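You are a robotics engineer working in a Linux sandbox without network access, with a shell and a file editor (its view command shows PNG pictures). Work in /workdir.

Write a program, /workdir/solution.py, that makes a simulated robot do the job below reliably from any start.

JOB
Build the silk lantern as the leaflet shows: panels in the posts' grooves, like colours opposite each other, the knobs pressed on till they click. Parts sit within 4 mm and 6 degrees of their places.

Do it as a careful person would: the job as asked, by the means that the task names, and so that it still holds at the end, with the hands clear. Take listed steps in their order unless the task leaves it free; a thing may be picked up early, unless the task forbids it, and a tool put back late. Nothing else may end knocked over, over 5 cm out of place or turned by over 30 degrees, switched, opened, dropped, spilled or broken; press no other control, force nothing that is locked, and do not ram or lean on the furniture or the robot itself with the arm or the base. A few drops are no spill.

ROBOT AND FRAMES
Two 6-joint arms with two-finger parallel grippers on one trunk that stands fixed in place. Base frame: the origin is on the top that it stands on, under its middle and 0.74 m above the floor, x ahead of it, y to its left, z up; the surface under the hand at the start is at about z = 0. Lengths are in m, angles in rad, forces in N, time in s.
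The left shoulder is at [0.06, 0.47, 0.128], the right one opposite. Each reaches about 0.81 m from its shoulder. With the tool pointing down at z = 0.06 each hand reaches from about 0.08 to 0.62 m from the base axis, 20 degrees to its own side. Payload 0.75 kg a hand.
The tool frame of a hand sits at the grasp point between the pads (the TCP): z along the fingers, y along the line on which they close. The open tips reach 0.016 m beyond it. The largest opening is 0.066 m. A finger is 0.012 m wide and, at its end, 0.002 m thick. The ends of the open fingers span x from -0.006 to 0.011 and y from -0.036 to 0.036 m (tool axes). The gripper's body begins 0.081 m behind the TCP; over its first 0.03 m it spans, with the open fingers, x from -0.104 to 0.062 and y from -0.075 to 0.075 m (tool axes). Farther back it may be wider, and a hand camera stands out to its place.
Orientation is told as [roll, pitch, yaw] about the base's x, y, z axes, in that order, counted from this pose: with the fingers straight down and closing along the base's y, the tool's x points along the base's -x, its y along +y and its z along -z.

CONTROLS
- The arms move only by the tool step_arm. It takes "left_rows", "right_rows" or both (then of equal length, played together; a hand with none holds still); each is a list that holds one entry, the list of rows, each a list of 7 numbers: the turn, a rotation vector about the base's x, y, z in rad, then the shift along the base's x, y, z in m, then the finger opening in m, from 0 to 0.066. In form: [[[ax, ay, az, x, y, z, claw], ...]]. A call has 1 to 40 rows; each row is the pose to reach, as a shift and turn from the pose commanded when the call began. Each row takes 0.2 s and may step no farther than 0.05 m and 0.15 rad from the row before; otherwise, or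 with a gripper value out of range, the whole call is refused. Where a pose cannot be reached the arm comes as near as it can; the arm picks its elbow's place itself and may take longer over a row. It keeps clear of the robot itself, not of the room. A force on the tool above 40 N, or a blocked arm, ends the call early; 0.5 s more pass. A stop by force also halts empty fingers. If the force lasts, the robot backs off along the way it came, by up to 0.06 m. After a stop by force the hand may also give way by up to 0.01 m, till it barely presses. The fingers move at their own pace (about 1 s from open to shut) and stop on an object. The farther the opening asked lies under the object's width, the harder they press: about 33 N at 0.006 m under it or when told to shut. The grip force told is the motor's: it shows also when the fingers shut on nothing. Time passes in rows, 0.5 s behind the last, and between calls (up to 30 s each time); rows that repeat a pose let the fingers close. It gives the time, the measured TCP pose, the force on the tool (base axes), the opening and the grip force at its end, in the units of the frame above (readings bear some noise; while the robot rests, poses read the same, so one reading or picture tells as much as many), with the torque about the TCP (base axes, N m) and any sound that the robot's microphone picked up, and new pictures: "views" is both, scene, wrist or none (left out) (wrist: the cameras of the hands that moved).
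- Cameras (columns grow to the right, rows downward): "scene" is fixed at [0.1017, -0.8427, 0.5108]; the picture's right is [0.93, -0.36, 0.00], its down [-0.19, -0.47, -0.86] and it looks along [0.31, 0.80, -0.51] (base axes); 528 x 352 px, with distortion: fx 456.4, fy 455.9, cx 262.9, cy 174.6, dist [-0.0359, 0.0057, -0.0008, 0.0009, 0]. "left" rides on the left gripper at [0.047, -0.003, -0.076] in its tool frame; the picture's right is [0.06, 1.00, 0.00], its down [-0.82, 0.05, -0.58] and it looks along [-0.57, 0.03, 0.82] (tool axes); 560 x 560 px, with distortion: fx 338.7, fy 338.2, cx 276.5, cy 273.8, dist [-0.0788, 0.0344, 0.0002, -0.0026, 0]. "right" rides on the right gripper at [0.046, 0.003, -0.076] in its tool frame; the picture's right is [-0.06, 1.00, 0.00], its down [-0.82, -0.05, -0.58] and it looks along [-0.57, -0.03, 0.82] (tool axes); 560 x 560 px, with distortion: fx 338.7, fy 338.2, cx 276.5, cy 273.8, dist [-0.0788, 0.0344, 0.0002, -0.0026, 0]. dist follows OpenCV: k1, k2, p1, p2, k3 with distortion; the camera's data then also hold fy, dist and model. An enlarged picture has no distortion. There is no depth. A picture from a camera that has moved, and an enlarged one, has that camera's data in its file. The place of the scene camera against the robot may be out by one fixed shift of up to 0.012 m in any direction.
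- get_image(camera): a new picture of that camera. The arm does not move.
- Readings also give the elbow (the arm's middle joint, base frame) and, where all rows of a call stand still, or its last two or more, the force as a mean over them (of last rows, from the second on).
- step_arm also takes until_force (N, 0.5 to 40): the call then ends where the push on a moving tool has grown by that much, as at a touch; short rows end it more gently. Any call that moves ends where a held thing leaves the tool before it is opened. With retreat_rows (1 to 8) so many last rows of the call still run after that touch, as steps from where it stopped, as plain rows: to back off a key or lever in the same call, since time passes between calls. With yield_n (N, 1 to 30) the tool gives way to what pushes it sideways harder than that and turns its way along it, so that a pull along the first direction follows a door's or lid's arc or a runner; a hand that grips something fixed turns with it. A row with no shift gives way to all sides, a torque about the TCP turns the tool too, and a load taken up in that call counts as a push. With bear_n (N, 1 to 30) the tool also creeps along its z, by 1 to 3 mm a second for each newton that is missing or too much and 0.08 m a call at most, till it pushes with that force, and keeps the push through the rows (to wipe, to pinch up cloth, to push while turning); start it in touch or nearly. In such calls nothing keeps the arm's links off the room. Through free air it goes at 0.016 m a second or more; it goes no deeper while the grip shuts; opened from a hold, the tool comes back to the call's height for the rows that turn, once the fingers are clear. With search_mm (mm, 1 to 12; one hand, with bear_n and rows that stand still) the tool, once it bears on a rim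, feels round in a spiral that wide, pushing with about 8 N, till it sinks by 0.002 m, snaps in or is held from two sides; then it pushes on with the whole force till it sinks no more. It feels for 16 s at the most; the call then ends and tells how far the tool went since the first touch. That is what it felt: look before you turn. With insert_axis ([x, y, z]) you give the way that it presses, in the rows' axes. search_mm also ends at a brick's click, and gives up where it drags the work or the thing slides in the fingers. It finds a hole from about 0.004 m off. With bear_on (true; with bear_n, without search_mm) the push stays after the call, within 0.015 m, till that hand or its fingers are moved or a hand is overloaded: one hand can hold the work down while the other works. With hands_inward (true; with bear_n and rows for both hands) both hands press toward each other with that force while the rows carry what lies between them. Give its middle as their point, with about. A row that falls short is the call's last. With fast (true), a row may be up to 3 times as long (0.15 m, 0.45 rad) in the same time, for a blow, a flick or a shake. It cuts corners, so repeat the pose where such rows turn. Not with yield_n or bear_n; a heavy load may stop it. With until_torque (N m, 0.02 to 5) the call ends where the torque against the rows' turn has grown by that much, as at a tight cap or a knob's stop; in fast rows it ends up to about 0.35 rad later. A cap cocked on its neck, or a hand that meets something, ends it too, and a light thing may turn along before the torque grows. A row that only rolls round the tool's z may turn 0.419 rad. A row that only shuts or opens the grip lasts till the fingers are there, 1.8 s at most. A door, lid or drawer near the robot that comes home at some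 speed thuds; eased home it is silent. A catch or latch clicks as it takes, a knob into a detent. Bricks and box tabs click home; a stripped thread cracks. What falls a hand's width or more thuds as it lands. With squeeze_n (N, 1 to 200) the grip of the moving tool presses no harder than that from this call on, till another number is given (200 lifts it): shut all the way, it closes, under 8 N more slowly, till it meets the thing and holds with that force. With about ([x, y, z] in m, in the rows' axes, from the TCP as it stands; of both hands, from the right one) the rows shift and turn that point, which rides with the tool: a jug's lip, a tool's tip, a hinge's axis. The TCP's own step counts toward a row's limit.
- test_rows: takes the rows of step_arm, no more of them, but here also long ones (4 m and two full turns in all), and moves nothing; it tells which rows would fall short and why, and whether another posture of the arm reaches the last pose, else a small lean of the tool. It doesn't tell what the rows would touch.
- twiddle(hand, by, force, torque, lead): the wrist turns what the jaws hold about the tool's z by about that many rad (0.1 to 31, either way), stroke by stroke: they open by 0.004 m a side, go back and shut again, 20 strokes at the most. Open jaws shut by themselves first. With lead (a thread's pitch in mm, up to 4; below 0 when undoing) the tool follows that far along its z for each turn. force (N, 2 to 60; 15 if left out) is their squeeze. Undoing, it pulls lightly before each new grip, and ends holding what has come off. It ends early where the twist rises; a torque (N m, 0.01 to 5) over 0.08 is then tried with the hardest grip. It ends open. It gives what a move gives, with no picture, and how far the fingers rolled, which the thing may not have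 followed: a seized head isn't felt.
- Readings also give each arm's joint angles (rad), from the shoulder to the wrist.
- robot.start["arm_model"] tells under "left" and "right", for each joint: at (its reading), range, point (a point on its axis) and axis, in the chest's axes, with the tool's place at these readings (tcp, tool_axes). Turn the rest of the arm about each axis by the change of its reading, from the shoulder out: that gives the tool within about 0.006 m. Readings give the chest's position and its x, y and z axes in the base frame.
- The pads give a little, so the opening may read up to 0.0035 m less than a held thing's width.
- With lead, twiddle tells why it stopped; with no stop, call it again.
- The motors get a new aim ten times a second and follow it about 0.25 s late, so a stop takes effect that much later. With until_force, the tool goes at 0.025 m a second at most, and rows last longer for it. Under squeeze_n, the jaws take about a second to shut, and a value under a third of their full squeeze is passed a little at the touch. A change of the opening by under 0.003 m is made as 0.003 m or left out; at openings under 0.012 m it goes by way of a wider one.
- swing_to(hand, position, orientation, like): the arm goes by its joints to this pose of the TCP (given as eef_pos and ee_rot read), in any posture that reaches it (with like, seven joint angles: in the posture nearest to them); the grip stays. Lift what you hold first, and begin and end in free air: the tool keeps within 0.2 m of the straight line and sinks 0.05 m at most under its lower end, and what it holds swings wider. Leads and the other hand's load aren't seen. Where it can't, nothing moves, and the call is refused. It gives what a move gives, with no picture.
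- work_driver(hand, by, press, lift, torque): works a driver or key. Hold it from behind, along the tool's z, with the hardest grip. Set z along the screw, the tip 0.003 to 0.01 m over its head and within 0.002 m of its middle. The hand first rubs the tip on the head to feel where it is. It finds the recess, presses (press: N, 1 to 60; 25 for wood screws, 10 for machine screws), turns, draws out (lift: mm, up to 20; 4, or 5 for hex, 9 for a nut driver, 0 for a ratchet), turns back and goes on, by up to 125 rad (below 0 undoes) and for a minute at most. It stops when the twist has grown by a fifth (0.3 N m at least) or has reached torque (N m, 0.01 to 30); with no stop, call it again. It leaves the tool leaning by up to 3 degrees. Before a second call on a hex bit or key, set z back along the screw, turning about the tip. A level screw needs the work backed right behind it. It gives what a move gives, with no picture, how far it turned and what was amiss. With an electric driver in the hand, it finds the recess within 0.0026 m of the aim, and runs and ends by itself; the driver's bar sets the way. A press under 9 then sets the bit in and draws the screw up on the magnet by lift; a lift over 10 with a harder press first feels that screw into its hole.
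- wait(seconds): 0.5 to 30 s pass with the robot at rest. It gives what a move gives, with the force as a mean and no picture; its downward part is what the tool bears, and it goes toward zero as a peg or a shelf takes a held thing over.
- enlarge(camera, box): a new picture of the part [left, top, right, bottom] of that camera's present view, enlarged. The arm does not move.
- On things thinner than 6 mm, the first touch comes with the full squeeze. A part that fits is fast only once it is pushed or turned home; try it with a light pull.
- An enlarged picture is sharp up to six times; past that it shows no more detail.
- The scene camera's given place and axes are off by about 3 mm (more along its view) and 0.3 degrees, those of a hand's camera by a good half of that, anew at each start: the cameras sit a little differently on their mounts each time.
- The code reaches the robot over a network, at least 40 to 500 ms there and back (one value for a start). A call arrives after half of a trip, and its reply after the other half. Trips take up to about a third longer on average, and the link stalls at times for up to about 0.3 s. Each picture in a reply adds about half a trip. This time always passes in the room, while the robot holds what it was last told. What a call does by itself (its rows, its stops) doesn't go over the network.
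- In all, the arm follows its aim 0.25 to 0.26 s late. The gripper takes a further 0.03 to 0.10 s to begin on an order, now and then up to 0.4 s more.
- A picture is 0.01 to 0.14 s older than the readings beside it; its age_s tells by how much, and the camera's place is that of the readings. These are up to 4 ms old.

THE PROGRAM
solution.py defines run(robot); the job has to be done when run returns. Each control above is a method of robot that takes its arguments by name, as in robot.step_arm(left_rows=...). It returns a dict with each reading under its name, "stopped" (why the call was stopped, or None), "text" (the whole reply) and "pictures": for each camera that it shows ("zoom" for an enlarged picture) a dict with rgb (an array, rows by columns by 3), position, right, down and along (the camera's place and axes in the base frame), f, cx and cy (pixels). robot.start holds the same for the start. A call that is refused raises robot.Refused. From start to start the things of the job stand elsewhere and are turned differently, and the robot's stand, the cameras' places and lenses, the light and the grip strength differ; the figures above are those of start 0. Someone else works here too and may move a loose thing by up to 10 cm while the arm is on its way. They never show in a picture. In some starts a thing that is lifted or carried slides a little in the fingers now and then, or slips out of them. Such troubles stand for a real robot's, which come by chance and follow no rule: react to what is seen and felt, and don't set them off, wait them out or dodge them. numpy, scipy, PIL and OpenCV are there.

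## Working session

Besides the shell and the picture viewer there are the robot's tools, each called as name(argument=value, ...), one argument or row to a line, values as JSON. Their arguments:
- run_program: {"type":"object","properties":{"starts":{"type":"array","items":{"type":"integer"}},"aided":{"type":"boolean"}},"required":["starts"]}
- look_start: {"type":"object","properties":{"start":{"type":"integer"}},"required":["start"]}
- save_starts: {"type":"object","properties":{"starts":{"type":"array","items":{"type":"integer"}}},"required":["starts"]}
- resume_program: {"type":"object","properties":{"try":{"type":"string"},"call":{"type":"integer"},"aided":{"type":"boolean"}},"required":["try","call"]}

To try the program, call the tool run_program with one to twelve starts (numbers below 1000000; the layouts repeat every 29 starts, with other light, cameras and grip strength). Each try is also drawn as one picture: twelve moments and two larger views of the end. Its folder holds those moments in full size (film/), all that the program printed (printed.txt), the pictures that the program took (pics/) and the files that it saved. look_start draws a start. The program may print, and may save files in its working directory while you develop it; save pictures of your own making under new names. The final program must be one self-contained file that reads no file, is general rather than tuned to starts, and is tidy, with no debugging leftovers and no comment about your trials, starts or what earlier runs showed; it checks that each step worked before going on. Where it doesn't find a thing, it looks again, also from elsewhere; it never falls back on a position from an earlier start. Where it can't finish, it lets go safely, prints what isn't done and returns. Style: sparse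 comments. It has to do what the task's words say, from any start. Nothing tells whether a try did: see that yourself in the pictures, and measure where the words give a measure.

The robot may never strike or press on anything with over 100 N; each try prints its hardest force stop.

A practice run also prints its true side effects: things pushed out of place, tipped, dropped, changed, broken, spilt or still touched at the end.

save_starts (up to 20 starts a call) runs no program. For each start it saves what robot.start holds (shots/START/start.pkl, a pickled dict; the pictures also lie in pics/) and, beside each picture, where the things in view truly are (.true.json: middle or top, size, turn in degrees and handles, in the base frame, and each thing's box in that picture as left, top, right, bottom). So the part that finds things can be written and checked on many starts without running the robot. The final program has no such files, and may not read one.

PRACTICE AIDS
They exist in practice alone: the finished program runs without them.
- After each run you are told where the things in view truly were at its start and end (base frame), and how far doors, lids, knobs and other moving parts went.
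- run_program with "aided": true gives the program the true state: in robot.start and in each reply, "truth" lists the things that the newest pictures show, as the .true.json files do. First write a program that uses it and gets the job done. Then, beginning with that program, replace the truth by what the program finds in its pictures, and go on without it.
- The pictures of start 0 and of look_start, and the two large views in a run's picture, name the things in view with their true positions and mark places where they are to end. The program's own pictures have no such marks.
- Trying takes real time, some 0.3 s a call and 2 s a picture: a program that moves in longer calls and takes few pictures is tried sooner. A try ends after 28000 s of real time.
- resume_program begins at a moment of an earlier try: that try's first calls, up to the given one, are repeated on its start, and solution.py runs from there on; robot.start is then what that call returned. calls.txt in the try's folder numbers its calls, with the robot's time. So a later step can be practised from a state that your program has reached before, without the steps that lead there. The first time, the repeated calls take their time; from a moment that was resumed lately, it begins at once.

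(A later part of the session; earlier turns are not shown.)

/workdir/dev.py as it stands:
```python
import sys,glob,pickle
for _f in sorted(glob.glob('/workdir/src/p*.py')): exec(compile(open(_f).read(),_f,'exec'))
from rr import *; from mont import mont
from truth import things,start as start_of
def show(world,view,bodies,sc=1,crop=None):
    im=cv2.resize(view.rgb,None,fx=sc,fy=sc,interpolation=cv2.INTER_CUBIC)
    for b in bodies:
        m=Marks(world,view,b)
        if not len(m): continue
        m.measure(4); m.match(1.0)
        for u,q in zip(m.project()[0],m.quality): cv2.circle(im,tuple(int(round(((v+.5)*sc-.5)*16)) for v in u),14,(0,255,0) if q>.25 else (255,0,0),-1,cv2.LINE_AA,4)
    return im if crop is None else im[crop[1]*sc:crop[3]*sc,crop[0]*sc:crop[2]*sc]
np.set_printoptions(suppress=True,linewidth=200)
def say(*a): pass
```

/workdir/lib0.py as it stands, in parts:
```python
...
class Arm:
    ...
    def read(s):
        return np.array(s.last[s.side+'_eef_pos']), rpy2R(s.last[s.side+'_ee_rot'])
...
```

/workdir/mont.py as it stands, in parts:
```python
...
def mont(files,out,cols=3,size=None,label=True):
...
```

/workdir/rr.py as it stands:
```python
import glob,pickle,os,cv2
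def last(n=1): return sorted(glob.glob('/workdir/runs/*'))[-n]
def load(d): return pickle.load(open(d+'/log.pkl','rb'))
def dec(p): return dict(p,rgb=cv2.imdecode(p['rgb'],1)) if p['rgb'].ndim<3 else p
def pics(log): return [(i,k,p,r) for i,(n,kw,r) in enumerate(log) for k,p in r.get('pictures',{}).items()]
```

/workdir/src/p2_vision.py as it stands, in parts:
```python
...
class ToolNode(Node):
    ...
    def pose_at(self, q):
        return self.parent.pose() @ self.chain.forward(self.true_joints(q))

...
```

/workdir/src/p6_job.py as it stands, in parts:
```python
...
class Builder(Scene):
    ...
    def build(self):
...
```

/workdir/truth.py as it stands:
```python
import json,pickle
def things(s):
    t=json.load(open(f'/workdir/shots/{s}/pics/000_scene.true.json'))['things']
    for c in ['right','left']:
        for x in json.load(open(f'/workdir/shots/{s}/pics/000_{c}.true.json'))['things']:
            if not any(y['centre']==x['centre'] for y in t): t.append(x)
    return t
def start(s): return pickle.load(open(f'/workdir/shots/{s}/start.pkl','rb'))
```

```bash
cd /workdir && cat src/p4_scene.py src/p5_grasps.py
```

```text
# ---------------------------------------------------------------- what is where

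QUARTER = np.arange(0, 90, 5) * DEG
HALF = np.arange(0, 180, 4) * DEG
ON_TABLE = spread((0.01, 0.01, 3), (4, 4, 0.05))
IN_STAND = {'post': spread((0.3, 0.3, 1), (0.6, 0.6, 0.2)), 'panel': spread((1.8, 0.2, 0.3), (0.7, 2.5, 0.2))}
COUNTS = {'base': 1, 'candle': 1, 'post': 4, 'panel': 4, 'frame': 1, 'knob': 4}


def leaflet_shape():
    s = Shape()
    s.solid([(x, y, z) for y in (-215, 215) for x, z in ((-3, 0), (125, 270), (200, 270), (200, 0))], WAX)
    return s.done()


def leaflet_pattern():
    """Bare table before its foot and beside it, paper behind."""
    x, y = np.meshgrid(*[np.arange(-100, 101) * CELL / MM] * 2)
    before = (x > -25) & (x < -3) & (np.abs(y) < 205)
    behind = (x > 2) & (x < 16) & (np.abs(y) < 205)
    beside = (x > 2) & (x < 16) & (np.abs(np.abs(y) - 232) < 12)
    kernel = (behind / behind.sum() - 0.8 * before / before.sum() - 0.2 * beside / beside.sum()).astype(np.float32)
    return [(WAX, 0.0, kernel), (TABLE, 0.0, -kernel)]


def groove_signs(world, view, post):
    """For each face of a post, how much darker its middle is than its flanks, and on how many points."""
    T = inv(view.pose()) @ post.pose()
    signs = np.zeros((4, 2))
    for k in range(4):
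        F = T @ pose(R=rot_z(k * np.pi / 2))
        eye = inv(F)[:3, 3] - X * 0.01
        if eye[0] < max(0.02, 0.4 * abs(eye[1])):
            continue
        points = apply(F, np.array([(10, y, z) for z in range(30, 135, 5) for y in (-6.6, 0, 6.6)]) * MM)
        pixels = view.pixels(points)
        depth = cast(world.bodies(), view.pose(), points / points[:, 2:], 0.3 * MM)[0]
        good = ((depth > points[:, 2] - 2 * MM) & view.inside(pixels)).reshape(-1, 3).all(1)
        light = pick_up(view.tones, pixels[None])[0, :, 0].reshape(-1, 3)[good]
        signs[k] = np.clip(np.minimum(light[:, 0], light[:, 2]) - light[:, 1], -0.1, 0.4).sum(), good.sum()
    return signs


class Scene:
    """Finds the parts and keeps track of them."""

    def __init__(self, robot):
        self.robot, self.world = robot, World()
        self.right, self.left = Arm(robot, self.world, 'right'), Arm(robot, self.world, 'left')
        self.shapes = {'base': base_shape(), 'candle': candle_shape(), 'post': post_shape(), 'frame': frame_shape(),
                       'knob': knob_shape(), **{colour: panel_shape(colour) for colour in (PINK, TEAL, SILK)}}
        self.parts, self.views, self.base = [], [], None
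        for name, low, high in (('unseen', (100, -650, 0), (800, 800, 172)), ('back', (560, -650, 0), (900, 800, 265)),
                                ('other work', (150, 290, 0), (800, 800, 60)), ('other stand', (450, 270, 0), (800, 800, 170)),
                                ('other leaflet', (560, 250, 0), (800, 800, 270)), ('pole', (-150, -45, 0), (42, 45, 600))):
            self.world.keep_out[name] = plain_shape(low, high, BLACK), pose()
        for arm in (self.right, self.left):
            self.world.keep_out[arm.side] = plain_shape((-90, -75, -128), (75, 75, 30), BLACK), pose(arm.chain.shoulder)

    def all(self, name):
        return [part for part in self.parts if part.name == name]

    def add(self, name, T, sigma=ON_TABLE, kind=None, parent=None):
        self.parts.append(Node(self.world, name, parent, T, sigma, self.shapes[kind or name]))
        return self.parts[-1]

    def refit(self, views, parts):
        """Fits parts to earlier views, one after the other."""
        for view in views:
            tool, now = view.camera.parent, view.camera.parent.q
            self.world.joints_moved(tool, view.q)
            fit(self.world, [view], parts)
            self.world.joints_moved(tool, now)

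    def take_in(self, view):
        """Uses one more view of the survey; the base is the first thing to be looked for."""
        self.views.append(view)
        if self.base is None:
            score, T = Plan([view]).search(pattern([(self.shapes['base'], pose())], [0.027]), QUARTER, 1)[0]
            if score < 0.75:
                return
            self.base = self.add('base', T, spread((0.01, 0.01, 4), (25, 25, 0.05)))
            self.refit(self.views[::-1], [self.base])
        else:
            fit(self.world, [view], self.parts)

    def find_parts(self, panels):
        """Looks through the views so far for what is still missing."""
        plan, shapes, keep_out = Plan(self.views), self.shapes, self.world.keep_out
        score, T = plan.search(leaflet_pattern(), np.arange(-24, 25, 3) * DEG, 1)[0]
        if score > 0.5:
            keep_out['back'] = leaflet_shape(), T
            plan.bar(*keep_out['back'])
        for name, heights, yaws, least in (('frame', [0.009], QUARTER, 0.6), ('candle', [0.025, 0.043, 0.054], [0], 0.42),
                                           ('knob', [0.018], [0], 0.5)):
            for score, T in plan.search(pattern([(shapes[name], pose())], heights), yaws, 6, 0.02):
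                if score > least and len(self.all(name)) < COUNTS[name] and self.vacant(T, 0.02):
                    self.add(name, T)
        if not self.all('post'):
            self.find_posts(plan)
        if panels and not self.all('panel'):
            self.find_panels(plan)
        self.parts.sort(key=lambda part: -part.shape.radius)
        self.refit(self.views, self.parts)

    def vacant(self, T, room):
        return all(norm((part.pose() - T)[:2, 3]) > room for part in self.parts)

    def find_posts(self, plan):
        places = [pose(c * 0.03 / PITCH + Z * STAND_FLOOR) for c in CORNERS]
        score, T = plan.search(pattern([(self.shapes['post'], p) for p in places], [0.09, 0.135, 0.156]), QUARTER, 1)[0]
        if score > 0.42:
            holder = Node(self.world, 'holder', None, T, ON_TABLE, plain_shape((-50, -50, 0), (50, 50, 28), PINE))
            for p in places:
                self.add('post', p, IN_STAND['post'], parent=holder)

    def find_panels(self, plan):
        parts = [(self.shapes[SILK], pose(Z * STAND_FLOOR))]
        cuts = pattern(parts, [0.07, 0.1, 0.118], WOOD) + pattern(parts, [0.1], SILK)
        first = plan.search(cuts, HALF, 1)[0][1]
        row = [(score, T) for score, T in plan.search(cuts, yaw_of(first) + np.arange(-2, 3, 2) * DEG, 12, 0.028)
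               if score > 0.25 and abs((inv(first) @ T)[0, 3]) < 0.015 and norm((T - first)[:2, 3]) < 0.16][:4]
        offsets = np.sort([(inv(first) @ T)[:3, 3] for _, T in row], axis=0)
        if len(row) < 4 or np.abs(np.diff(offsets[:, 1]) - 0.046).max() > 0.014:
            return
        T = first @ pose((np.median(offsets[:, 0]), offsets[:, 1].mean(), 0))
        rack = Node(self.world, 'rack', None, T, ON_TABLE, plain_shape((-58, -90, 0), (58, 90, 28), PINE))
        panels = [self.add('panel', pose((0, y, STAND_FLOOR)), IN_STAND['panel'], SILK, rack)
                  for y in offsets[:, 1] - offsets[:, 1].mean()]
        self.refit(self.views, panels)
        for panel, colour in zip(sorted(panels, key=self.pinkness), (TEAL, TEAL, PINK, PINK)):
            panel.shape = self.shapes[colour]

    def pinkness(self, panel):
        sums = {}
        for colour in (PINK, TEAL):
            panel.shape = self.shapes[colour]
            sums[colour] = np.array([colour_match(self.world, view, panel) for view in self.views])
        return np.average(sums[PINK][:, 0] - sums[TEAL][:, 0], weights=sums[PINK][:, 1] + 1)

    def read_grooves(self, posts, views):
        """Turns each post's model so that its grooves lie as seen. False if one stays in doubt."""
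        sure = True
        for post in posts:
            dark, count = sum(groove_signs(self.world, view, post) for view in views).T
            votes = (dark - 0.1 * count) / (count + 15)
            fits = np.array([np.roll([1, 1, -1, -1], k) @ votes for k in range(4)])
            post.T = post.T @ pose(R=rot_z(fits.argmax() * np.pi / 2))
            sure &= np.diff(np.sort(fits))[-1] > 0.15
        return sure

    def peek(self, arm, target, distance, way=-Z, within=45 * DEG, ignore=()):
        """Takes the camera to where it sees the target, and gives its view; None if there is no such place."""
        q = arm.viewpoint(np.array(target), distance, way, within, ignore=ignore)
        if q is None:
            return None
        arm.travel(q)
        return arm.look()

    def park(self, arm):
        arm.travel(arm.chain.solve(pose(arm.chain.shoulder + (0.24, 0, 0.17), TOOL_DOWN)))

    def survey(self):
        right, left = self.right, self.left
        for arm in (left, right):
            arm.resume()
            arm.rise(max(0.005, 0.26 - arm.pose()[2, 3]))
        self.park(left)
        for jitter in (0, 0.05, 0.08):
            for arm, targets in ((right, ((0.3, -0.22), (0.2, -0.2), (0.24, -0.45), (0.42, -0.48), (0.58, -0.44), (0.5, -0.22),
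                                          (0.42, -0.02), (0.22, 0.0))), (left, ((0.27, -0.02), (0.33, -0.12), (0.3, 0.12), (0.45, 0.08)))):
                for number, target in enumerate(targets):
                    view = self.peek(arm, np.r_[target + RNG.normal(size=2) * jitter, 0.03], 0.4)
                    if view:
                        if number < 2 and not jitter:
                            fit(self.world, [view], arm.fingers)
                        self.take_in(view)
                self.park(arm)
                self.find_parts(panels=arm is left)
            missing = [name for name, count in COUNTS.items() if len(self.all(name)) < count]
            if not missing:
                break
        else:
            raise Trouble('not found: ' + ', '.join(missing))
        del self.world.keep_out['unseen']
        posts, views = self.all('post'), []
        middle = posts[0].parent.pose()
        ways = [middle[:3, :3] @ unit(c) for c in CORNERS]
        for way in sorted(ways, key=lambda way: way @ (right.chain.shoulder - middle[:3, 3])):
            view = self.peek(right, middle[:3, 3] + Z * 0.1, 0.24, unit(way * 0.6 - Z), 20 * DEG, posts)
            if view:
                fit(self.world, [view], [self.base] + posts)
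                views.append(view)
                if self.read_grooves(posts, views + self.views) and len(views) > 1:
                    break


# ---------------------------------------------------------------- grips and seats

class Kind:
    """How one kind of part is held and seated. Lengths are given in mm."""

    def __init__(self, width, open_by, squeeze, lift, entry, within, feet, turns):
        self.width, self.open, self.squeeze, self.lift = width * MM, min(WIDE, (width + open_by) * MM), squeeze, lift * MM
        self.entry, self.within, self.feet, self.turns = entry, within * MM, np.array(feet) * MM, turns


POST_TOP = SOCKET_FLOOR + POST_WOOD
PIN_TOP = SOCKET_FLOOR + POST_TIP
KINDS = {
    'candle': Kind(38, 24, 20, 35, BASE_TOP, 0.5, [(0, 0, 0)], 24),
    'post': Kind(20, 16, 30, 36, BASE_TOP, 0.45, square(10, 0), 1),
    'panel': Kind(5, 22, 30, 40, POST_TOP, 0.4, [(-48, 0, 0), (48, 0, 0)], 2),
    'frame': Kind(28, 24, 200, 35, PIN_TOP, 0.7, square(54, 0), 4),
    'knob': Kind(22, 20, 30, 30, PIN_TOP, 0.6, [(0, 0, 0)], 24),
}


def grasp(point, yaw, lean, overlap):
    """The tool's pose in a part, with the fingertips overlap beyond the point. Lengths in mm.

    At yaw 0 the camera is on the part's -x side; a lean above 0 tips the hand away from that side.
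    """
    R = rot_z(yaw) @ rot_y(lean * DEG) @ TOOL_DOWN
    return pose((rot_z(yaw) @ point - R @ (2.5, 0, 16 - overlap)) * MM, R)


def grasps(name):
    """The ways to hold a part for seating it, each with a cost."""
    turns = {'post': 4}.get(name, KINDS[name].turns)
    for k, lean in itertools.product(range(turns), (0, -8, 8, -15, 15, -23, 23, -32, 32, -42, 42, -52, 52)):
        yaw, cost = 2 * np.pi * k / turns, (lean / 20) ** 2
        if name == 'candle':
            yield grasp((0, 0, 34), yaw, lean, 9), 0.5 * cost
        elif name == 'post':
            yield grasp((0, 0, 123), yaw, lean, 12), cost
        elif name == 'knob':
            yield grasp((0, 0, 18), yaw, lean, 7), 0.5 * cost
        elif name == 'panel':
            for x, extra in ((-27, 0), (-12, 0.6), (5, 1.5)):
                yield grasp((x, 0, 109.5), yaw, lean, 11), cost + extra
        else:
            for side, (x, extra) in itertools.product((-54, 54), ((-22, 0), (-5, 0.5))):
                yield grasp((x, side, 7), yaw, lean, 4.5), cost + extra


def side_grasps():
    """The ways to hold a panel by a side bar, which leave its top to the other hand."""
    for yaw, lean, z in itertools.product((0, np.pi), (55, 65, 75, 85, -55, -65, -75, -85), (55, 70, 85)):
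        yield grasp((43.5 * np.sign(lean), 0, z), yaw, lean, 14), 0.1 * abs(z - 70) / 15


class Seat:
    """A place in the lantern. It follows the posts that it hangs on."""

    def __init__(self, base, name, T, posts=()):
        self.base, self.name, self.T, self.posts = base, name, T, posts
        self.part = self.opposite = None

    def supports(self):
        return [seat.part for seat in self.posts]

    def pose(self):
        T = self.base.pose() @ self.T
        if not self.posts:
            return T
        height = KINDS[self.name].entry - SOCKET_FLOOR
        tops = apply(inv(T), [apply(seat.part.pose(), Z * height) for seat in self.posts])[:, :2]
        meant = apply(inv(self.T), [seat.T[:3, 3] for seat in self.posts])[:, :2]
        twist = np.sum(meant[:, 0] * tops[:, 1] - meant[:, 1] * tops[:, 0]) / (np.sum(meant ** 2) + 1e-6)
        return T @ pose(np.r_[tops.mean(0), 0], rot_z(twist))

    def depth(self):
        return KINDS[self.name].entry - self.T[2, 3]


def lantern_seats(base):
    turns = [rot_z(k * np.pi / 2) for k in range(4)]
    posts = [Seat(base, 'post', pose(c + Z * SOCKET_FLOOR, R)) for c, R in zip(CORNERS, turns)]
    panels = [Seat(base, 'panel', pose(R @ (0, -PITCH, BASE_TOP), R), (posts[k], posts[k - 3])) for k, R in enumerate(turns)]
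    for k, seat in enumerate(panels):
        seat.opposite = panels[k - 2]
    knobs = [Seat(base, 'knob', pose(c + Z * (POST_TOP + FRAME_H)), (post,)) for c, post in zip(CORNERS, posts)]
    return [Seat(base, 'candle', pose(Z * CANDLE_FLOOR)), *posts, *panels, Seat(base, 'frame', pose(Z * POST_TOP), posts), *knobs]


class Reach:
    """Judges upright strokes of a hand, remembering what it has worked out."""

    def __init__(self, arm):
        self.arm, self.strains, self.frees = arm, {}, {}

    def strain(self, T, height):
        key = (T.round(3) + 0.0).tobytes(), height
        if key not in self.strains:
            low = self.arm.strain(T)
            self.strains[key] = max(low, self.arm.strain(shifted(T, Z * height))) if low < np.inf else low
        return self.strains[key]

    def free(self, T, height, opening, part, need=3 * MM):
        key = (T.round(3) + 0.0).tobytes(), height
        if key not in self.frees:
            qs = self.arm.line(T, shifted(T, Z * height))
            self.frees[key] = qs is not None and self.arm.clearance(qs, [part], opening, floor=-3 * MM).min() > need
        return self.frees[key]


def placings(reach, G, seats):
    """For a grasp: (strain, seat, turn of the part in it, the tool's pose there), for each way that is in reach."""
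    for seat, T in seats:
        turns = KINDS[seat.name].turns
        for k in range(turns):
            turn = pose(R=rot_z(2 * np.pi * k / turns))
            tool = T @ turn @ G
            strain = reach.strain(tool, seat.depth() + HOVER)
            if strain < np.inf:
                yield strain, seat, turn, tool


HOVER = 0.018


def best_plan(arm, part, seats, T=None, limit=np.inf):
    """The cheapest (cost, grasp, seat, turn) that takes a part from T to one of the seats; without T, from anywhere."""
    kind, reach, options = KINDS[part.name], Reach(arm), []
    seats = [(seat, seat.pose()) for seat in seats]
    for G, cost in grasps(part.name):
        if T is not None:
            cost += reach.strain(T @ G, kind.lift)
        if cost < limit:
            options += [(cost + strain, G, *rest) for strain, *rest in placings(reach, G, seats)]
    for cost, G, seat, turn, tool in sorted(options, key=lambda option: option[0]):
        if cost < limit and (T is None or reach.free(T @ G, kind.lift, kind.open, part)) \
                and reach.free(tool, seat.depth() + HOVER, kind.width + 10 * MM, part, 1.5 * MM):
            return cost, G, seat, turn
    return None
```

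```bash
cd /workdir && cat src/p6_job.py; ls runs | tail -5; cat runs/010_start2/say.txt | cut -c1-220
```

```text
# ---------------------------------------------------------------- the job

class Dropped(Trouble):
    """The part is not in the hand."""


SEATED = {'candle': spread((0.2, 0.2, 1), (0.4, 0.4, 1)), 'post': spread((0.15, 0.15, 1), (0.2, 0.2, 0.3)),
          'panel': spread((0.3, 0.1, 0.3), (0.6, 0.5, 0.3)), 'frame': spread((0.2, 0.2, 0.5), (0.7, 0.7, 0.4)),
          'knob': spread((1, 1, 1), (0.6, 0.6, 0.5))}
SLID = spread((0.1, 2.5, 0.1), (1.5, 0.05, 2))
NUDGED = spread((0.01, 0.01, 0.3), (0.5, 0.5, 0.01))


class Builder(Scene):

    def built(self):
        return [self.base] + [seat.part for seat in self.seats if seat.part]

    def confirm(self, view, part, others=()):
        """Fits a part to a view. True if it is there, False if not, None if the view does not tell."""
        saved = self.world.snapshot()
        share, marks = fit(self.world, [view], [*others, part])[part]
        colour, area = colour_match(self.world, view, part)
        say('confirm', part.name, share, marks, colour, area)
        if area < 60 or marks < 6:
            return None
        if share + colour < 1.0 or colour < 0.35:
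            self.world.restore(saved)
            return False
        return True

    # ------------------------------------------------------------ taking

    def take(self, arm, part, G):
        """Picks a part up by the grasp G. False if it turns out to be elsewhere."""
        kind = KINDS[part.name]
        arm.claw = kind.open
        reach = Reach(arm)
        height = next((h for h in (0.06, 0.045) if reach.strain(part.pose() @ G, h) < 2
                       and reach.free(part.pose() @ G, h, kind.open, part)), kind.lift)
        arm.travel(arm.tool.joints_for(shifted(part.pose() @ G, Z * height)))
        for height in (0.022, 0.0):
            before = part.pose()
            self.world.doubt(part, NUDGED * 3)
            if self.confirm(arm.look(), part) is False or norm((part.pose() - before)[:3, 3]) > 0.012:
                arm.rise(0.04)
                return False
            arm.straight(shifted(part.pose() @ G, Z * (height + 3 * MM)), 0.008)
        miss = arm.settle(part.pose() @ G, np.zeros((1, 3)), 0.9 * MM, 3)
        arm.grip(0.0, kind.squeeze)
        say('grip', part.name, arm.opening / MM, miss / MM, (inv(G) @ inv(part.pose()) @ arm.pose())[:3, 3] / MM)
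        if abs(arm.opening - kind.width + MM) > 3.2 * MM:
            arm.grip(kind.open)
            arm.rise(0.05)
            return False
        self.hold(arm, part, G)
        return True

    def hold(self, arm, part, G):
        """Takes a part to be where the closed pads put it."""
        seen, meant = inv(arm.pose()) @ part.pose(), inv(G)
        slide = (seen @ G)[:3, 3] * (1, 0, 1)
        tip = turn_of(seen @ G)[1]
        self.world.place(part, arm.tool, pose(slide, rot_y(tip)) @ meant, np.zeros(6))
        loose = 1.5 if part.name in ('knob', 'candle') else 0.3
        self.world.doubt(part, spread((loose, 1, 0.3), (0.8, 0.3, 0.8)), G)
        arm.held = part

    def check_grip(self, arm):
        if arm.opening < KINDS[arm.held.name].width - 3.8 * MM:
            raise Dropped('the %s slipped out' % arm.held.name)

    def let_go(self, arm, by=0.012):
        part, arm.held = arm.held, None
        self.world.place(part, None, part.pose(), spread(1, 1.5))
        arm.grip(min(WIDE, KINDS[part.name].width + by))

    # ------------------------------------------------------------ seating

    def sight(self, arm, seat, close=True):
        """Measures the held part against its seat."""
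        part, kind = arm.held, KINDS[seat.name]
        self.check_grip(arm)
        self.world.doubt(part, SLID, inv(part.T) @ pose(Z * 6 * MM))
        self.world.doubt(self.base, NUDGED)
        found = fit(self.world, [arm.look()], self.built() + [part])
        zoom = close and arm.zoom(np.r_[apply(part.pose(), kind.feet), apply(part.pose(), ring(0.014, 0, 4))[:4 * (seat.name != 'panel')]])
        if zoom:
            fine = fit(self.world, [zoom], self.built() + [part])
            say('  zoom', [(b.name, *f) for b, f in fine.items() if f[1]])
        say('sight', [(b.name, *f) for b, f in found.items() if f[1]], 'in hand', turn_of(part.T @ self.G) / DEG, (part.T @ self.G)[:3, 3] / MM)
        return found[part]

    def seat_it(self, arm, seat, turn):
        part, kind = arm.held, KINDS[seat.name]

        def aim(height, offset=np.zeros(3)):
            return shifted(seat.pose() @ turn @ inv(part.T), Z * height + offset)

        def depth_reached():
            return seat.depth() - apply(inv(seat.pose()) @ part.pose(), kind.feet)[:, 2].max()

        arm.travel(arm.tool.joints_for(aim(seat.depth() + HOVER)))
        self.sight(arm, seat, False)
        probe = min(7 * MM, seat.depth() - 4 * MM)
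        for attempt in range(10):
            feet = apply(part.T, kind.feet)
            offset = np.r_[RNG.normal(size=2), 0] * min(attempt, 4) * 0.12 * MM
            arm.straight(aim(seat.depth() + 3 * MM), 0.004)
            self.sight(arm, seat)
            miss = arm.settle(aim(seat.depth() + 1.5 * MM, offset), feet, kind.within)
            arm.follow([arm.tool.joints_for(shifted(arm.pose(), -Z * (probe + 1.5 * MM)))], step=0.0015, learn=0)
            felt = depth_reached()
            off = (inv(seat.pose() @ turn) @ part.pose())
            self.sight(arm, seat, False)
            say('probe', seat.name, attempt, 'settled', miss / MM, 'off', off[:2, 3] / MM, 'depth', felt / MM, depth_reached() / MM)
            if depth_reached() > 0.5 * probe:
                break
            arm.rise(depth_reached() + 5 * MM, 0.004)
        else:
            raise Trouble('the %s does not go in' % seat.name)
        arm.straight(aim(-1.5 * MM), 0.004, learn=0)
        say('lowered', seat.name, (seat.depth() - depth_reached()) / MM, arm.reply['text'][-200:] if arm.reply['stopped'] else '', arm.reply.get('heard'))

    def leave(self, arm, seat, turn):
        part = arm.held
        self.let_go(arm)
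        self.world.place(part, self.base, inv(self.base.pose()) @ seat.pose() @ turn, SEATED[seat.name])
        seat.part = part
        arm.rise(0.05, 0.008)
        self.world.doubt(self.base, NUDGED)
        self.confirm(arm.look(), part, self.built()[:-1] if False else [b for b in self.built() if b is not part])
        say('seated', seat.name, turn_of(inv(seat.T @ turn) @ part.T) / DEG, (inv(seat.T @ turn) @ part.T)[:3, 3] / MM)

    # ------------------------------------------------------------ from hand to hand

    def pass_over(self, part, seats):
        """The left hand fetches a panel and holds it out to the right one."""
        left, right, kind = self.left, self.right, KINDS['panel']
        plan = best_plan(right, part, seats)
        if plan is None:
            raise Trouble('no way to seat a panel')
        G, mine, yours = plan[1], Reach(left), Reach(right)
        flips = [pose(R=rot_z(a)) for a in (0, np.pi)]
        places = [pose((x, y, z), rot_z(yaw * DEG)) for x, y, z, yaw in
                  itertools.product((0.2, 0.27, 0.34), (-0.04, 0.02, 0.08), (0.06, 0.11), range(0, 360, 30))]
        places = [(yours.strain(H @ G, 0.045), H) for H in places]
        options = []
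        for (side, cost), flip in itertools.product(side_grasps(), flips[:1]):
            cost += mine.strain(part.pose() @ side, kind.lift)
            if cost < np.inf and mine.free(part.pose() @ side, kind.lift, kind.open, part):
                options += [(cost + strain + mine.strain(H @ side, 0.0), side, H) for strain, H in places if strain < np.inf]
        for cost, side, H in sorted(options, key=lambda option: option[0]):
            q = left.tool.joints_for(H @ side, 0.03)
            if cost < np.inf and q is not None and left.clearance([q], load=(part, inv(side)), floor=0.02)[0] > 0.025:
                with left.imagine(q, kind.width):
                    if Reach(right).free(H @ G, 0.06, kind.open, part, 0.016):
                        break
        else:
            raise Trouble('no way to pass a panel over')
        say('pass', cost, H[:3, 3], yaw_of(H) / DEG, side[:3, 2], side[:3, 3])
        self.park(right)
        if not self.take(left, part, side):
            return None
        left.rise(kind.lift, 0.006)
        self.check_grip(left)
        left.travel(q)
        self.check_grip(left)
        self.world.doubt(part, SLID, side)
        if not self.take(right, part, G):
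            raise Trouble('the right hand missed the panel')
        left.held = None
        left.grip(kind.open)
        left.straight(left.pose() @ pose(-Z * 0.06))
        self.park(left)
        return plan

    # ------------------------------------------------------------ the steps

    def install(self, name):
        arm = self.right
        seats = [seat for seat in self.seats if seat.name == name and not seat.part]
        loose = [part for part in self.all(name) if part not in self.built()]
        part = min(loose, key=lambda part: norm(part.pose()[:3, 3] - arm.chain.shoulder))
        if name == 'panel':
            seats = [seat for seat in seats if seat.opposite.part and seat.opposite.part.shape is part.shape] \
                or [seat for seat in seats if not seat.opposite.part]
        plan = best_plan(arm, part, seats, part.pose(), 1.5 if name == 'panel' else np.inf)
        if plan:
            say('plan', name, plan[0], plan[1][:3, 2])
            if not self.take(arm, part, plan[1]):
                raise Trouble('missed the ' + name)
            arm.rise(KINDS[name].lift, 0.006)
        elif name == 'panel':
            plan = self.pass_over(part, seats)
        if not plan:
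            raise Trouble('cannot get the ' + name)
        _, self.G, seat, turn = plan
        self.check_grip(arm)
        self.seat_it(arm, seat, turn)
        self.leave(arm, seat, turn)

    def build(self):
        self.survey()
        self.seats = lantern_seats(self.base)
        for seat in self.seats:
            self.install(seat.name)
        for arm in (self.right, self.left):
            self.park(arm)


def run(robot):
    try:
        Builder(robot).build()
    except Trouble as trouble:
        print('Not done:', trouble)
009_start5
009_start6
009_start8
010_start13
010_start2
39 t91 plan candle 0.01 [0.00 0.00 -1.00]
41 t99 confirm candle 0.95 138 0.80 7605
43 t102 confirm candle 0.93 173 0.83 12163
46 t107 grip candle 36.50 0.42 [0.67 0.75 0.71]
49 t113 sight [[base 0.94 290] [candle 0.86 180]] in hand [0.02 -0.05 -0.01] [-0.33 -0.01 -1.29]
52 t115   zoom [[base 0.66 142] [candle 0.36 156]]
52 t115 sight [[base 0.95 302] [candle 0.89 180]] in hand [0.01 0.03 -0.01] [-0.44 -0.01 -1.14]
55 t120 sight [[base 0.97 294] [candle 0.89 151]] in hand [0.02 0.04 -0.02] [-0.34 -0.01 -1.23]
55 t120 probe candle 0 settled 0.17 off [-0.10 -0.56] depth 6.08 6.07
56 t122 lowered candle -1.17  None
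59 t125 confirm candle 0.99 123 0.91 8175
59 t125 seated candle [0.11 -0.08 0.10] [-0.36 -0.59 -2.93]
59 t125 plan post 0.01 [0.00 0.00 -1.00]
61 t132 confirm post 0.84 77 0.95 4372
63 t134 confirm post 0.93 102 0.95 7427
67 t142 grip post 19.20 0.15 [-0.06 -0.53 0.86]
70 t149 sight [[base 0.84 192] [candle 1.00 29] [post 0.93 135]] in hand [-0.21 0.30 0.28] [0.32 -0.35 -0.65]
73 t151   zoom [[base 0.67 303] [post 0.43 188]]
73 t151 sight [[base 0.85 205] [candle 1.00 24] [post 0.92 136]] in hand [-0.20 0.71 0.25] [0.35 -0.33 -0.57]
77 t158 sight [[base 0.85 214] [candle 0.96 26] [post 0.85 130]] in hand [0.22 2.80 0.12] [0.04 -0.05 -0.48]
77 t158 probe post 0 settled 0.23 off [2.31 1.79] depth 2.26 1.95
81 t160   zoom [[base 0.72 339] [post 0.52 187]]
81 t160 sight [[base 0.92 205] [candle 0.97 31] [post 0.85 140]] in hand [0.38 3.13 0.04] [0.14 0.07 -0.51]
87 t171 sight [[base 0.90 219] [candle 0.97 38] [post 0.85 144]] in hand [0.74 5.42 -0.09] [-0.03 0.23 -0.99]
87 t171 probe post 1 settled 0.36 off [4.58 1.48] depth 1.33 0.50
91 t173   zoom [[base 0.79 295] [post 0.31 188]]
91 t173 sight [[base 0.96 217] [candle 0.98 41] [post 0.84 147]] in hand [0.94 5.75 -0.32] [0.15 0.27 -1.11]
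94 t178 sight [[base 0.95 242] [candle 0.98 51] [post 0.78 156]] in hand [1.12 8.63 -0.39] [0.01 0.33 -1.76]
94 t178 probe post 2 settled 0.22 off [6.08 1.31] depth 0.74 -0.20
98 t180   zoom [[base 0.97 221] [post 0.41 189]]
98 t180 sight [[base 0.98 254] [candle 0.98 56] [post 0.82 149]] in hand [1.14 7.59 -0.51] [-0.46 0.36 -1.40]
101 t186 sight [[base 0.97 247] [candle 0.98 57] [post 0.84 158]] in hand [1.22 9.48 -0.47] [-0.47 0.36 -1.95]
101 t186 probe post 3 settled 0.39 off [4.09 0.81] depth 0.56 -0.15
105 t188   zoom [[base 0.95 241] [post 0.53 190]]
105 t188 sight [[base 0.97 240] [candle 0.98 55] [post 0.83 155]] in hand [1.11 9.56 -0.54] [-0.61 0.40 -1.73]
114 t205 sight [[base 0.97 265] [candle 0.97 63] [post 0.88 160]] in hand [1.21 12.17 -0.63] [-1.03 0.46 -2.22]
114 t205 probe post 4 settled 0.44 off [5.48 0.66] depth 0.20 -0.51
118 t207   zoom [[base 0.97 221] [post 0.53 195]]
118 t207 sight [[base 0.97 262] [candle 0.96 69] [post 0.85 163]] in hand [1.13 11.44 -0.70] [-1.13 0.48 -2.30]
122 t214 sight [[base 0.96 241] [candle 0.99 74] [post 0.86 162]] in hand [1.24 13.85 -0.72] [-1.57 0.49 -2.32]
122 t214 probe post 5 settled 0.44 off [4.56 1.42] depth -0.24 -0.59
126 t217   zoom [[base 0.97 242] [post 0.32 198]]
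126 t217 sight [[base 0.94 219] [candle 0.99 78] [post 0.82 164]] in hand [1.22 14.43 -0.68] [-1.40 0.45 -2.41]
135 t234 sight [[base 0.90 183] [candle 0.96 79] [post 0.87 163]] in hand [1.46 15.32 -0.69] [-2.62 0.44 -2.19]
135 t234 probe post 6 settled 0.22 off [5.53 1.35] depth -0.13 -0.08
139 t236   zoom [[base 1.00 186] [post 0.96 195]]
139 t236 sight [[base 0.92 199] [candle 0.96 78] [post 0.98 163]] in hand [1.47 15.14 -0.65] [-2.68 0.36 -2.09]
144 t245 sight [[base 0.91 194] [candle 0.95 80] [post 0.91 164]] in hand [1.49 17.24 -0.68] [-3.35 0.40 -1.72]
144 t245 probe post 7 settled 0.28 off [3.48 0.97] depth 1.36 1.23
148 t248   zoom [[base 1.00 177] [post 0.96 198]]
148 t248 sight [[base 0.91 183] [candle 0.94 80] [post 1.00 162]] in hand [1.47 16.52 -0.68] [-3.21 0.37 -1.83]
153 t257 sight [[base 0.93 218] [candle 0.94 81] [post 0.98 143]] in hand [1.37 16.76 -0.57] [-3.44 0.28 -1.56]
153 t257 probe post 8 settled 0.25 off [0.05 -0.34] depth 6.12 6.24
154 t259 lowered post -1.16  None
157 t262 confirm post 0.83 115 0.98 8372
157 t262 seated post [-0.14 -0.24 0.62] [-0.12 -0.13 -0.53]
157 t262 plan post 0.03 [0.00 0.00 -1.00]
157 t262 cpu 36.86
```

```bash
cd /workdir && cat runs/010_start13/say.txt | cut -c1-200 | grep -v zoom | head -120
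```

```text
35 t75 plan candle 0.03 [0.00 0.00 -1.00]
37 t79 confirm candle 0.93 138 0.91 7780
39 t81 confirm candle 0.93 174 0.86 12064
42 t86 grip candle 36.70 0.37 [0.39 0.49 3.11]
45 t93 sight [[base 0.97 237] [candle 0.84 194]] in hand [0.17 -0.16 -0.00] [-0.85 0.11 -3.70]
48 t95 sight [[base 1.00 246] [candle 0.88 195]] in hand [0.20 -0.18 -0.02] [-0.94 0.10 -3.61]
51 t99 sight [[base 0.97 238] [candle 0.86 166]] in hand [0.22 -0.25 -0.04] [-0.90 0.09 -3.64]
51 t99 probe candle 0 settled 0.14 off [-0.60 0.62] depth 7.11 7.23
52 t101 lowered candle -1.13  None
55 t104 confirm candle 0.98 123 0.94 8594
55 t104 seated candle [0.02 -0.09 0.10] [-0.56 -0.20 -3.35]
55 t104 plan post 0.00 [0.00 0.00 -1.00]
57 t111 confirm post 0.92 76 0.89 4279
59 t113 confirm post 0.94 109 0.92 7834
62 t118 grip post 19.20 0.67 [-0.14 -0.87 -0.08]
65 t124 sight [[base 0.78 219] [candle 0.96 26] [post 0.76 116]] in hand [-0.24 -1.49 -0.01] [0.61 -0.00 12.90]
68 t126 sight [[base 0.76 208] [candle 0.97 30] [post 0.96 115]] in hand [-0.57 0.20 -0.01] [0.14 0.04 15.20]
73 t136 sight [[base 0.79 230] [candle 0.96 28] [post 0.93 106]] in hand [-0.50 0.05 0.01] [-0.06 0.02 15.57]
73 t136 probe post 0 settled 0.27 off [0.81 0.03] depth 6.18 6.95
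74 t137 lowered post 0.76  None
77 t141 confirm post 0.82 76 0.92 4153
77 t141 seated post [0.05 -0.08 0.58] [0.01 0.16 -0.29]
77 t141 plan post 0.01 [0.00 0.00 -1.00]
79 t145 confirm post 0.87 75 0.90 4299
81 t147 confirm post 0.92 104 0.91 7862
84 t152 grip post 19.20 0.59 [0.65 -0.07 1.42]
87 t159 sight [[base 0.71 170] [candle 1.00 23] [post 0.98 128] [post 0.99 143]] in hand [0.10 0.11 -0.07] [-0.17 -0.06 -1.29]
90 t161 sight [[base 0.68 172] [candle 1.00 21] [post 0.97 113] [post 0.99 142]] in hand [0.03 -0.07 0.02] [-0.01 -0.05 -1.75]
93 t165 sight [[base 0.70 186] [candle 1.00 17] [post 0.99 106] [post 0.97 128]] in hand [0.04 0.58 0.03] [-0.18 -0.07 -1.13]
93 t165 probe post 0 settled 0.36 off [-0.22 0.25] depth 7.31 7.84
94 t167 lowered post -2.30  None
97 t171 confirm post 0.82 82 0.95 5484
97 t171 seated post [0.04 0.13 -0.19] [0.07 -0.02 -0.69]
97 t171 plan post 0.05 [0.00 0.00 -1.00]
99 t178 confirm post 0.85 100 0.69 4439
101 t181 confirm post 0.93 144 0.77 7921
105 t188 grip post 19.20 0.95 [0.53 0.31 0.60]
108 t196 sight [[base 0.99 155] [candle 1.00 69] [post 0.94 191]] in hand [0.28 0.16 0.11] [-0.76 -0.02 -0.52]
111 t198 sight [[base 0.99 158] [candle 1.00 72] [post 0.91 194]] in hand [0.39 0.09 0.22] [-0.87 -0.02 -0.40]
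115 t206 sight [[base 1.00 172] [candle 0.99 77] [post 0.93 179]] in hand [0.37 -0.03 0.29] [-1.09 -0.06 -0.11]
115 t206 probe post 0 settled 0.14 off [0.10 0.35] depth 7.08 6.96
116 t208 lowered post -0.96  None
119 t211 confirm post 0.92 110 0.97 5049
119 t211 seated post [-0.06 0.24 -0.49] [0.14 -0.09 -0.94]
119 t211 plan post 0.04 [0.00 0.00 -1.00]
121 t217 confirm post 0.91 107 0.61 4742
123 t219 confirm post 0.96 150 0.67 8320
127 t227 grip post 19.20 0.86 [0.24 -0.36 -0.30]
130 t235 sight [[base 0.90 130] [candle 0.98 54] [post 0.99 171] [post 0.88 191]] in hand [0.25 0.09 -0.13] [-0.60 0.05 0.74]
133 t237 sight [[base 0.89 133] [candle 0.98 57] [post 0.98 155] [post 0.94 190]] in hand [0.28 -0.02 -0.10] [-0.56 0.06 0.67]
142 t259 sight [[base 0.91 148] [candle 0.98 58] [post 0.99 143] [post 0.95 182]] in hand [0.17 0.11 -0.10] [-0.63 0.05 0.65]
142 t259 probe post 0 settled 0.31 off [-0.31 -0.24] depth 6.81 6.92
143 t261 lowered post -0.86  None
146 t264 confirm post 0.95 110 0.96 5085
146 t264 seated post [-0.28 0.10 0.22] [-0.08 0.16 -1.06]
146 t264 cpu 33.63
```

View /workdir/start0/pics/000_scene.png

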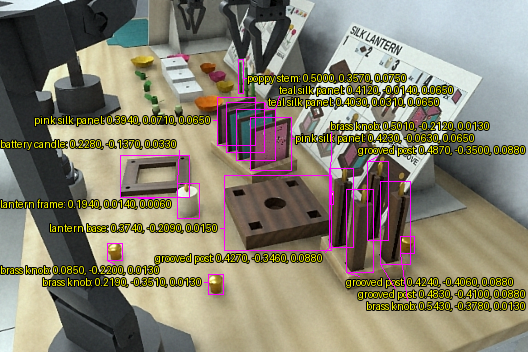

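```bash
cd /workdir && ls runs/010_start2 && cat > rp.py <<'EOF'
exec(open('dev.py').read())
import traceback
class End(Exception): pass
class Replay:
    class Refused(Exception): pass
    def __init__(s,d,stop=10**9):
        s.L=load(d); s.i=0; s.stop=stop; s.start=s.L[0][2]
    def __getattr__(s,n):
        def g(**kw):
            if n=='test_rows': raise End('test_rows')
            s.i+=1
            if s.i>=len(s.L) or s.i>s.stop: raise End('end of log %d'%s.i)
            m,k,r=s.L[s.i]
            if m!=n: raise End('mismatch at %d: %s vs %s'%(s.i,n,m))
            if 'refused' in r: raise s.Refused(r['refused'])
            return dict(r,pictures={c:dec(p) for c,p in r.get('pictures',{}).items()})
        return g
def play(d,stop=10**9):
    global RNG
    RNG=np.random.default_rng(0)
    r=Replay(d,stop); b=Builder(r)
    try: b.build()
    except End as e: print(e)
    except Trouble as e: print('Trouble',e, r.i); b.tb=e.__traceback__
    return b
EOF
cat > d1.py <<'EOF'
exec(open('rp.py').read())
ims=[]
_fit=fit
def fit(world,views,bodies):
    r=_fit(world,views,bodies)
    i=R[0].i if R else 0
    if i in (70,72,73,77,139): ims.append(show(world,views[0],bodies)); print(i,views[0].size,views[0].f)
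    return r
R=[]
_i=Replay.__init__
def ii(s,*a): _i(s,*a); R.append(s)
Replay.__init__=ii
b=play('runs/010_start2')
mont(ims,'v/a.png',3,480)
tb=b.tb
while tb.tb_next: tb=tb.tb_next
f=tb.tb_frame.f_locals
print({k:f[k] for k in ('ends','floor','start_gap','goal_gap')},[len(t) for t in f['trees']])
a=f['self']; 
for q in f['ends']: print(a.tool.pose_at(q).round(3))
EOF
OMP_NUM_THREADS=1 python d1.py
```

```text
calls.txt
film
film.png
log.pkl
pics
printed.txt
say.txt
solution.py
70 [560 560] [338.7 338.2]
72 [560 560] [338.7 338.2]
73 [560 560] [1646.7 1646.7]
77 [560 560] [338.7 338.2]
139 [560 560] [1607. 1607.]
Trouble no free way for the right arm 157
{'ends': array([[ 0.93165116, -0.3805064 ,  2.1377024 , -0.20555205,  1.18465667,  0.9082425 ],
       [ 0.42659918,  0.23914657,  1.37285498, -0.01605646,  1.54205621,  0.60934681]]), 'floor': 0.07, 'start_gap': np.float64(0.012495980162374623), 'goal_gap': np.float64(0.013993092609745687)} [1, 224]
[[-0.954 -0.114  0.277  0.259]
 [-0.102  0.993  0.058 -0.266]
 [-0.281  0.027 -0.959  0.181]
 [ 0.     0.     0.     1.   ]]
[[-0.988  0.154  0.004  0.452]
 [ 0.154  0.988 -0.015 -0.295]
 [-0.007 -0.014 -1.     0.194]
 [ 0.     0.     0.     1.   ]]
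```

View /workdir/v/a.png

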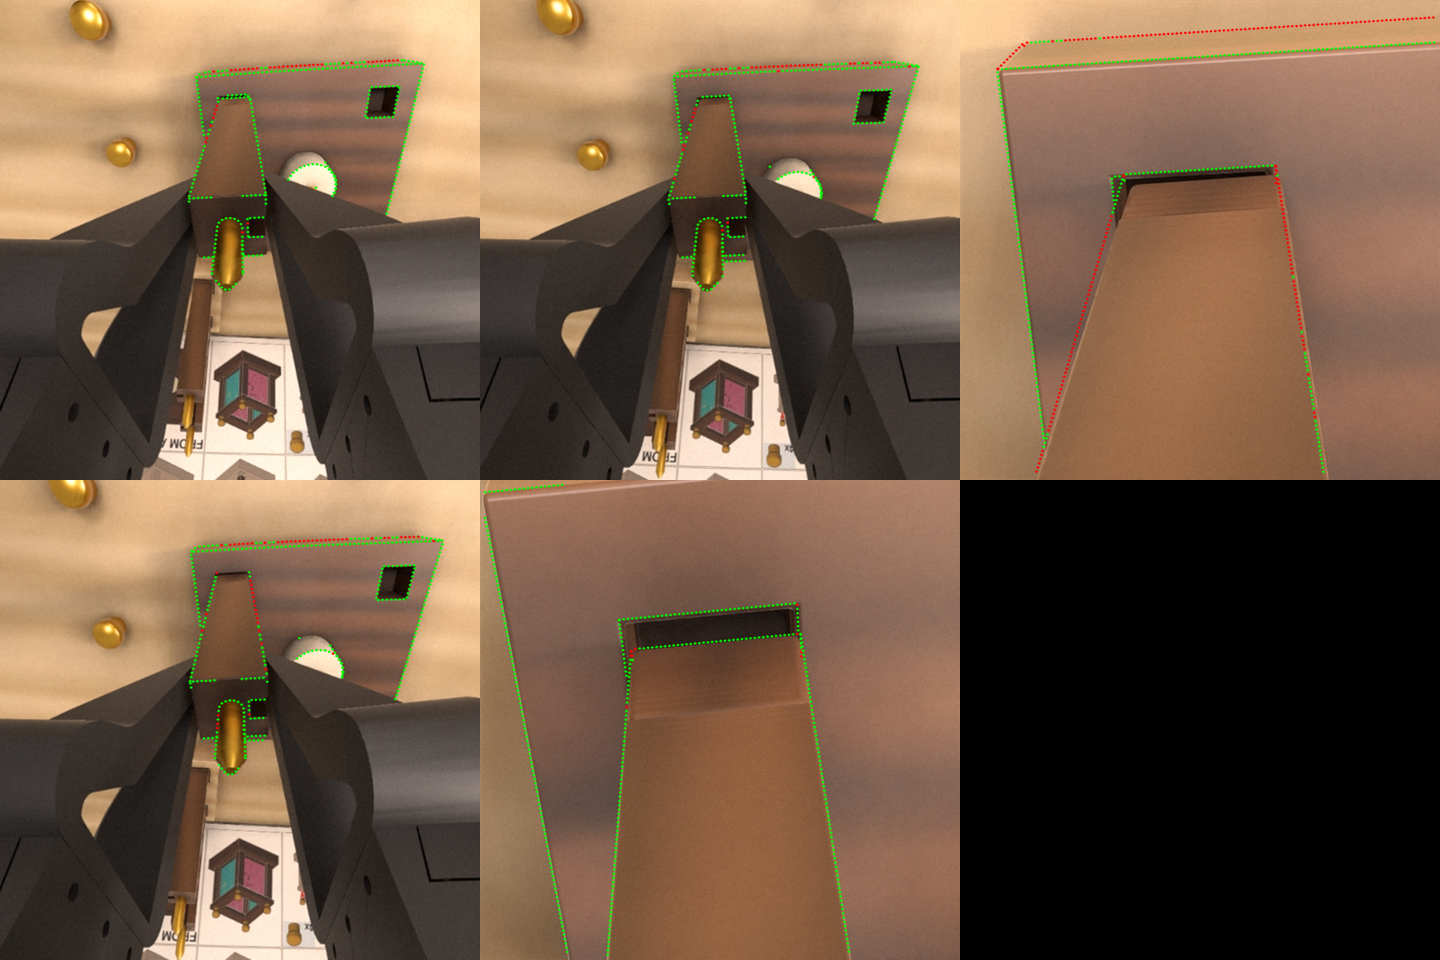

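```bash
cd /workdir && cat a3.py | head -40; python - <<'EOF'
exec(open('dev.py').read())
for s in range(29):
    P=[t for t in things(s) if 'panel' in t['name']]; B=[t for t in things(s) if 'base' in t['name']][0]
    c=np.mean([t['centre'][:2] for t in P],0)
    print(s,c.round(3),round(P[0]['yaw']),'base',np.round(B['centre'][:2],3),round(B['yaw']),end=' | ' if s%2==0 else '\n')
EOF
```

```text
exec(open('t2.py').read())
for s in map(int,sys.argv[1:]):
    class R: start=start_of(s)
    S=Scene(R); w=S.world; B=truth_world(w,s); del w.keep_out['unseen']; w.keep_out['back']=leaflet_shape(),pose((.57,-.19,0)); t0=time.time()
    S.left.stand_at(S.left.chain.solve(pose((.3,.47,.3),TOOL_DOWN)),.06)
    for n,b in B.items(): b.name=n.rstrip('0123456789')
    base=[b for b in B.values() if b.name=='base'][0]; seats=lantern_seats(base); out=[]
    def lean(G): return round(np.degrees(np.arcsin(G[2,0]))) 
    for name in KINDS:
        todo=[b for b in B.values() if b.name==name]; out.append(name)
        for p in sorted(todo,key=lambda p:norm(p.T[:3,3]-S.right.chain.shoulder)):
            free=[x for x in seats if x.name==name and not x.part]; r=best_plan(S.right,p,free,p.pose(),3 if name=='panel' else np.inf); tag=''
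            if r is None: r=best_plan(S.right,p,free); tag='H'
            if r is None: out.append('XX'); r=(0,None,free[0],pose())
            else: out.append('%s%d'%(tag,lean(r[1])))
            r[2].part=p; p.T=r[2].pose()@r[3]
    print(s,'%.2f'%norm((base.T[:3,3]-S.right.chain.shoulder)[:2]),*out,'%.0fs'%(time.time()-t0))
0 [0.408 0.006] 12 base [ 0.374 -0.209] 87 | 1 [0.483 0.034] -7 base [ 0.301 -0.208] -2
2 [ 0.436 -0.008] -2 base [ 0.306 -0.209] -83 | 3 [0.458 0.096] 5 base [ 0.465 -0.208] -91
4 [0.487 0.066] 4 base [ 0.256 -0.16 ] 5 | 5 [0.434 0.103] 6 base [ 0.377 -0.15 ] -85
6 [0.459 0.001] 18 base [ 0.273 -0.135] 92 | 7 [0.476 0.005] -5 base [ 0.249 -0.291] 82
8 [ 0.423 -0.046] -9 base [ 0.23  -0.304] -111 | 9 [0.414 0.066] 24 base [ 0.327 -0.226] -101
10 [0.382 0.06 ] -8 base [ 0.294 -0.209] -178 | 11 [ 0.469 -0.037] 5 base [ 0.237 -0.251] -80
12 [0.483 0.065] -7 base [ 0.21  -0.138] -73 | 13 [0.476 0.053] 1 base [ 0.324 -0.206] 31
14 [0.469 0.046] -2 base [ 0.315 -0.22 ] -80 | 15 [0.473 0.024] 2 base [ 0.25  -0.173] 96
16 [0.416 0.074] -13 base [ 0.183 -0.209] -78 | 17 [0.46  0.047] -18 base [ 0.404 -0.162] -9
18 [0.459 0.08 ] -6 base [ 0.144 -0.18 ] 11 | 19 [0.481 0.006] -2 base [ 0.303 -0.207] 19
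20 [0.424 0.055] -1 base [ 0.247 -0.167] -86 | 21 [0.458 0.077] -24 base [ 0.211 -0.227] 90
22 [0.464 0.052] 10 base [ 0.179 -0.192] -179 | 23 [0.469 0.088] -2 base [ 0.394 -0.187] -57
24 [0.419 0.073] -13 base [ 0.374 -0.195] 95 | 25 [0.49  0.074] 0 base [ 0.178 -0.215] -88
26 [0.402 0.034] -5 base [ 0.304 -0.181] -82 | 27 [0.426 0.095] -2 base [ 0.257 -0.178] 64
28 [0.452 0.077] -36 base [ 0.415 -0.232] -171 | 
```

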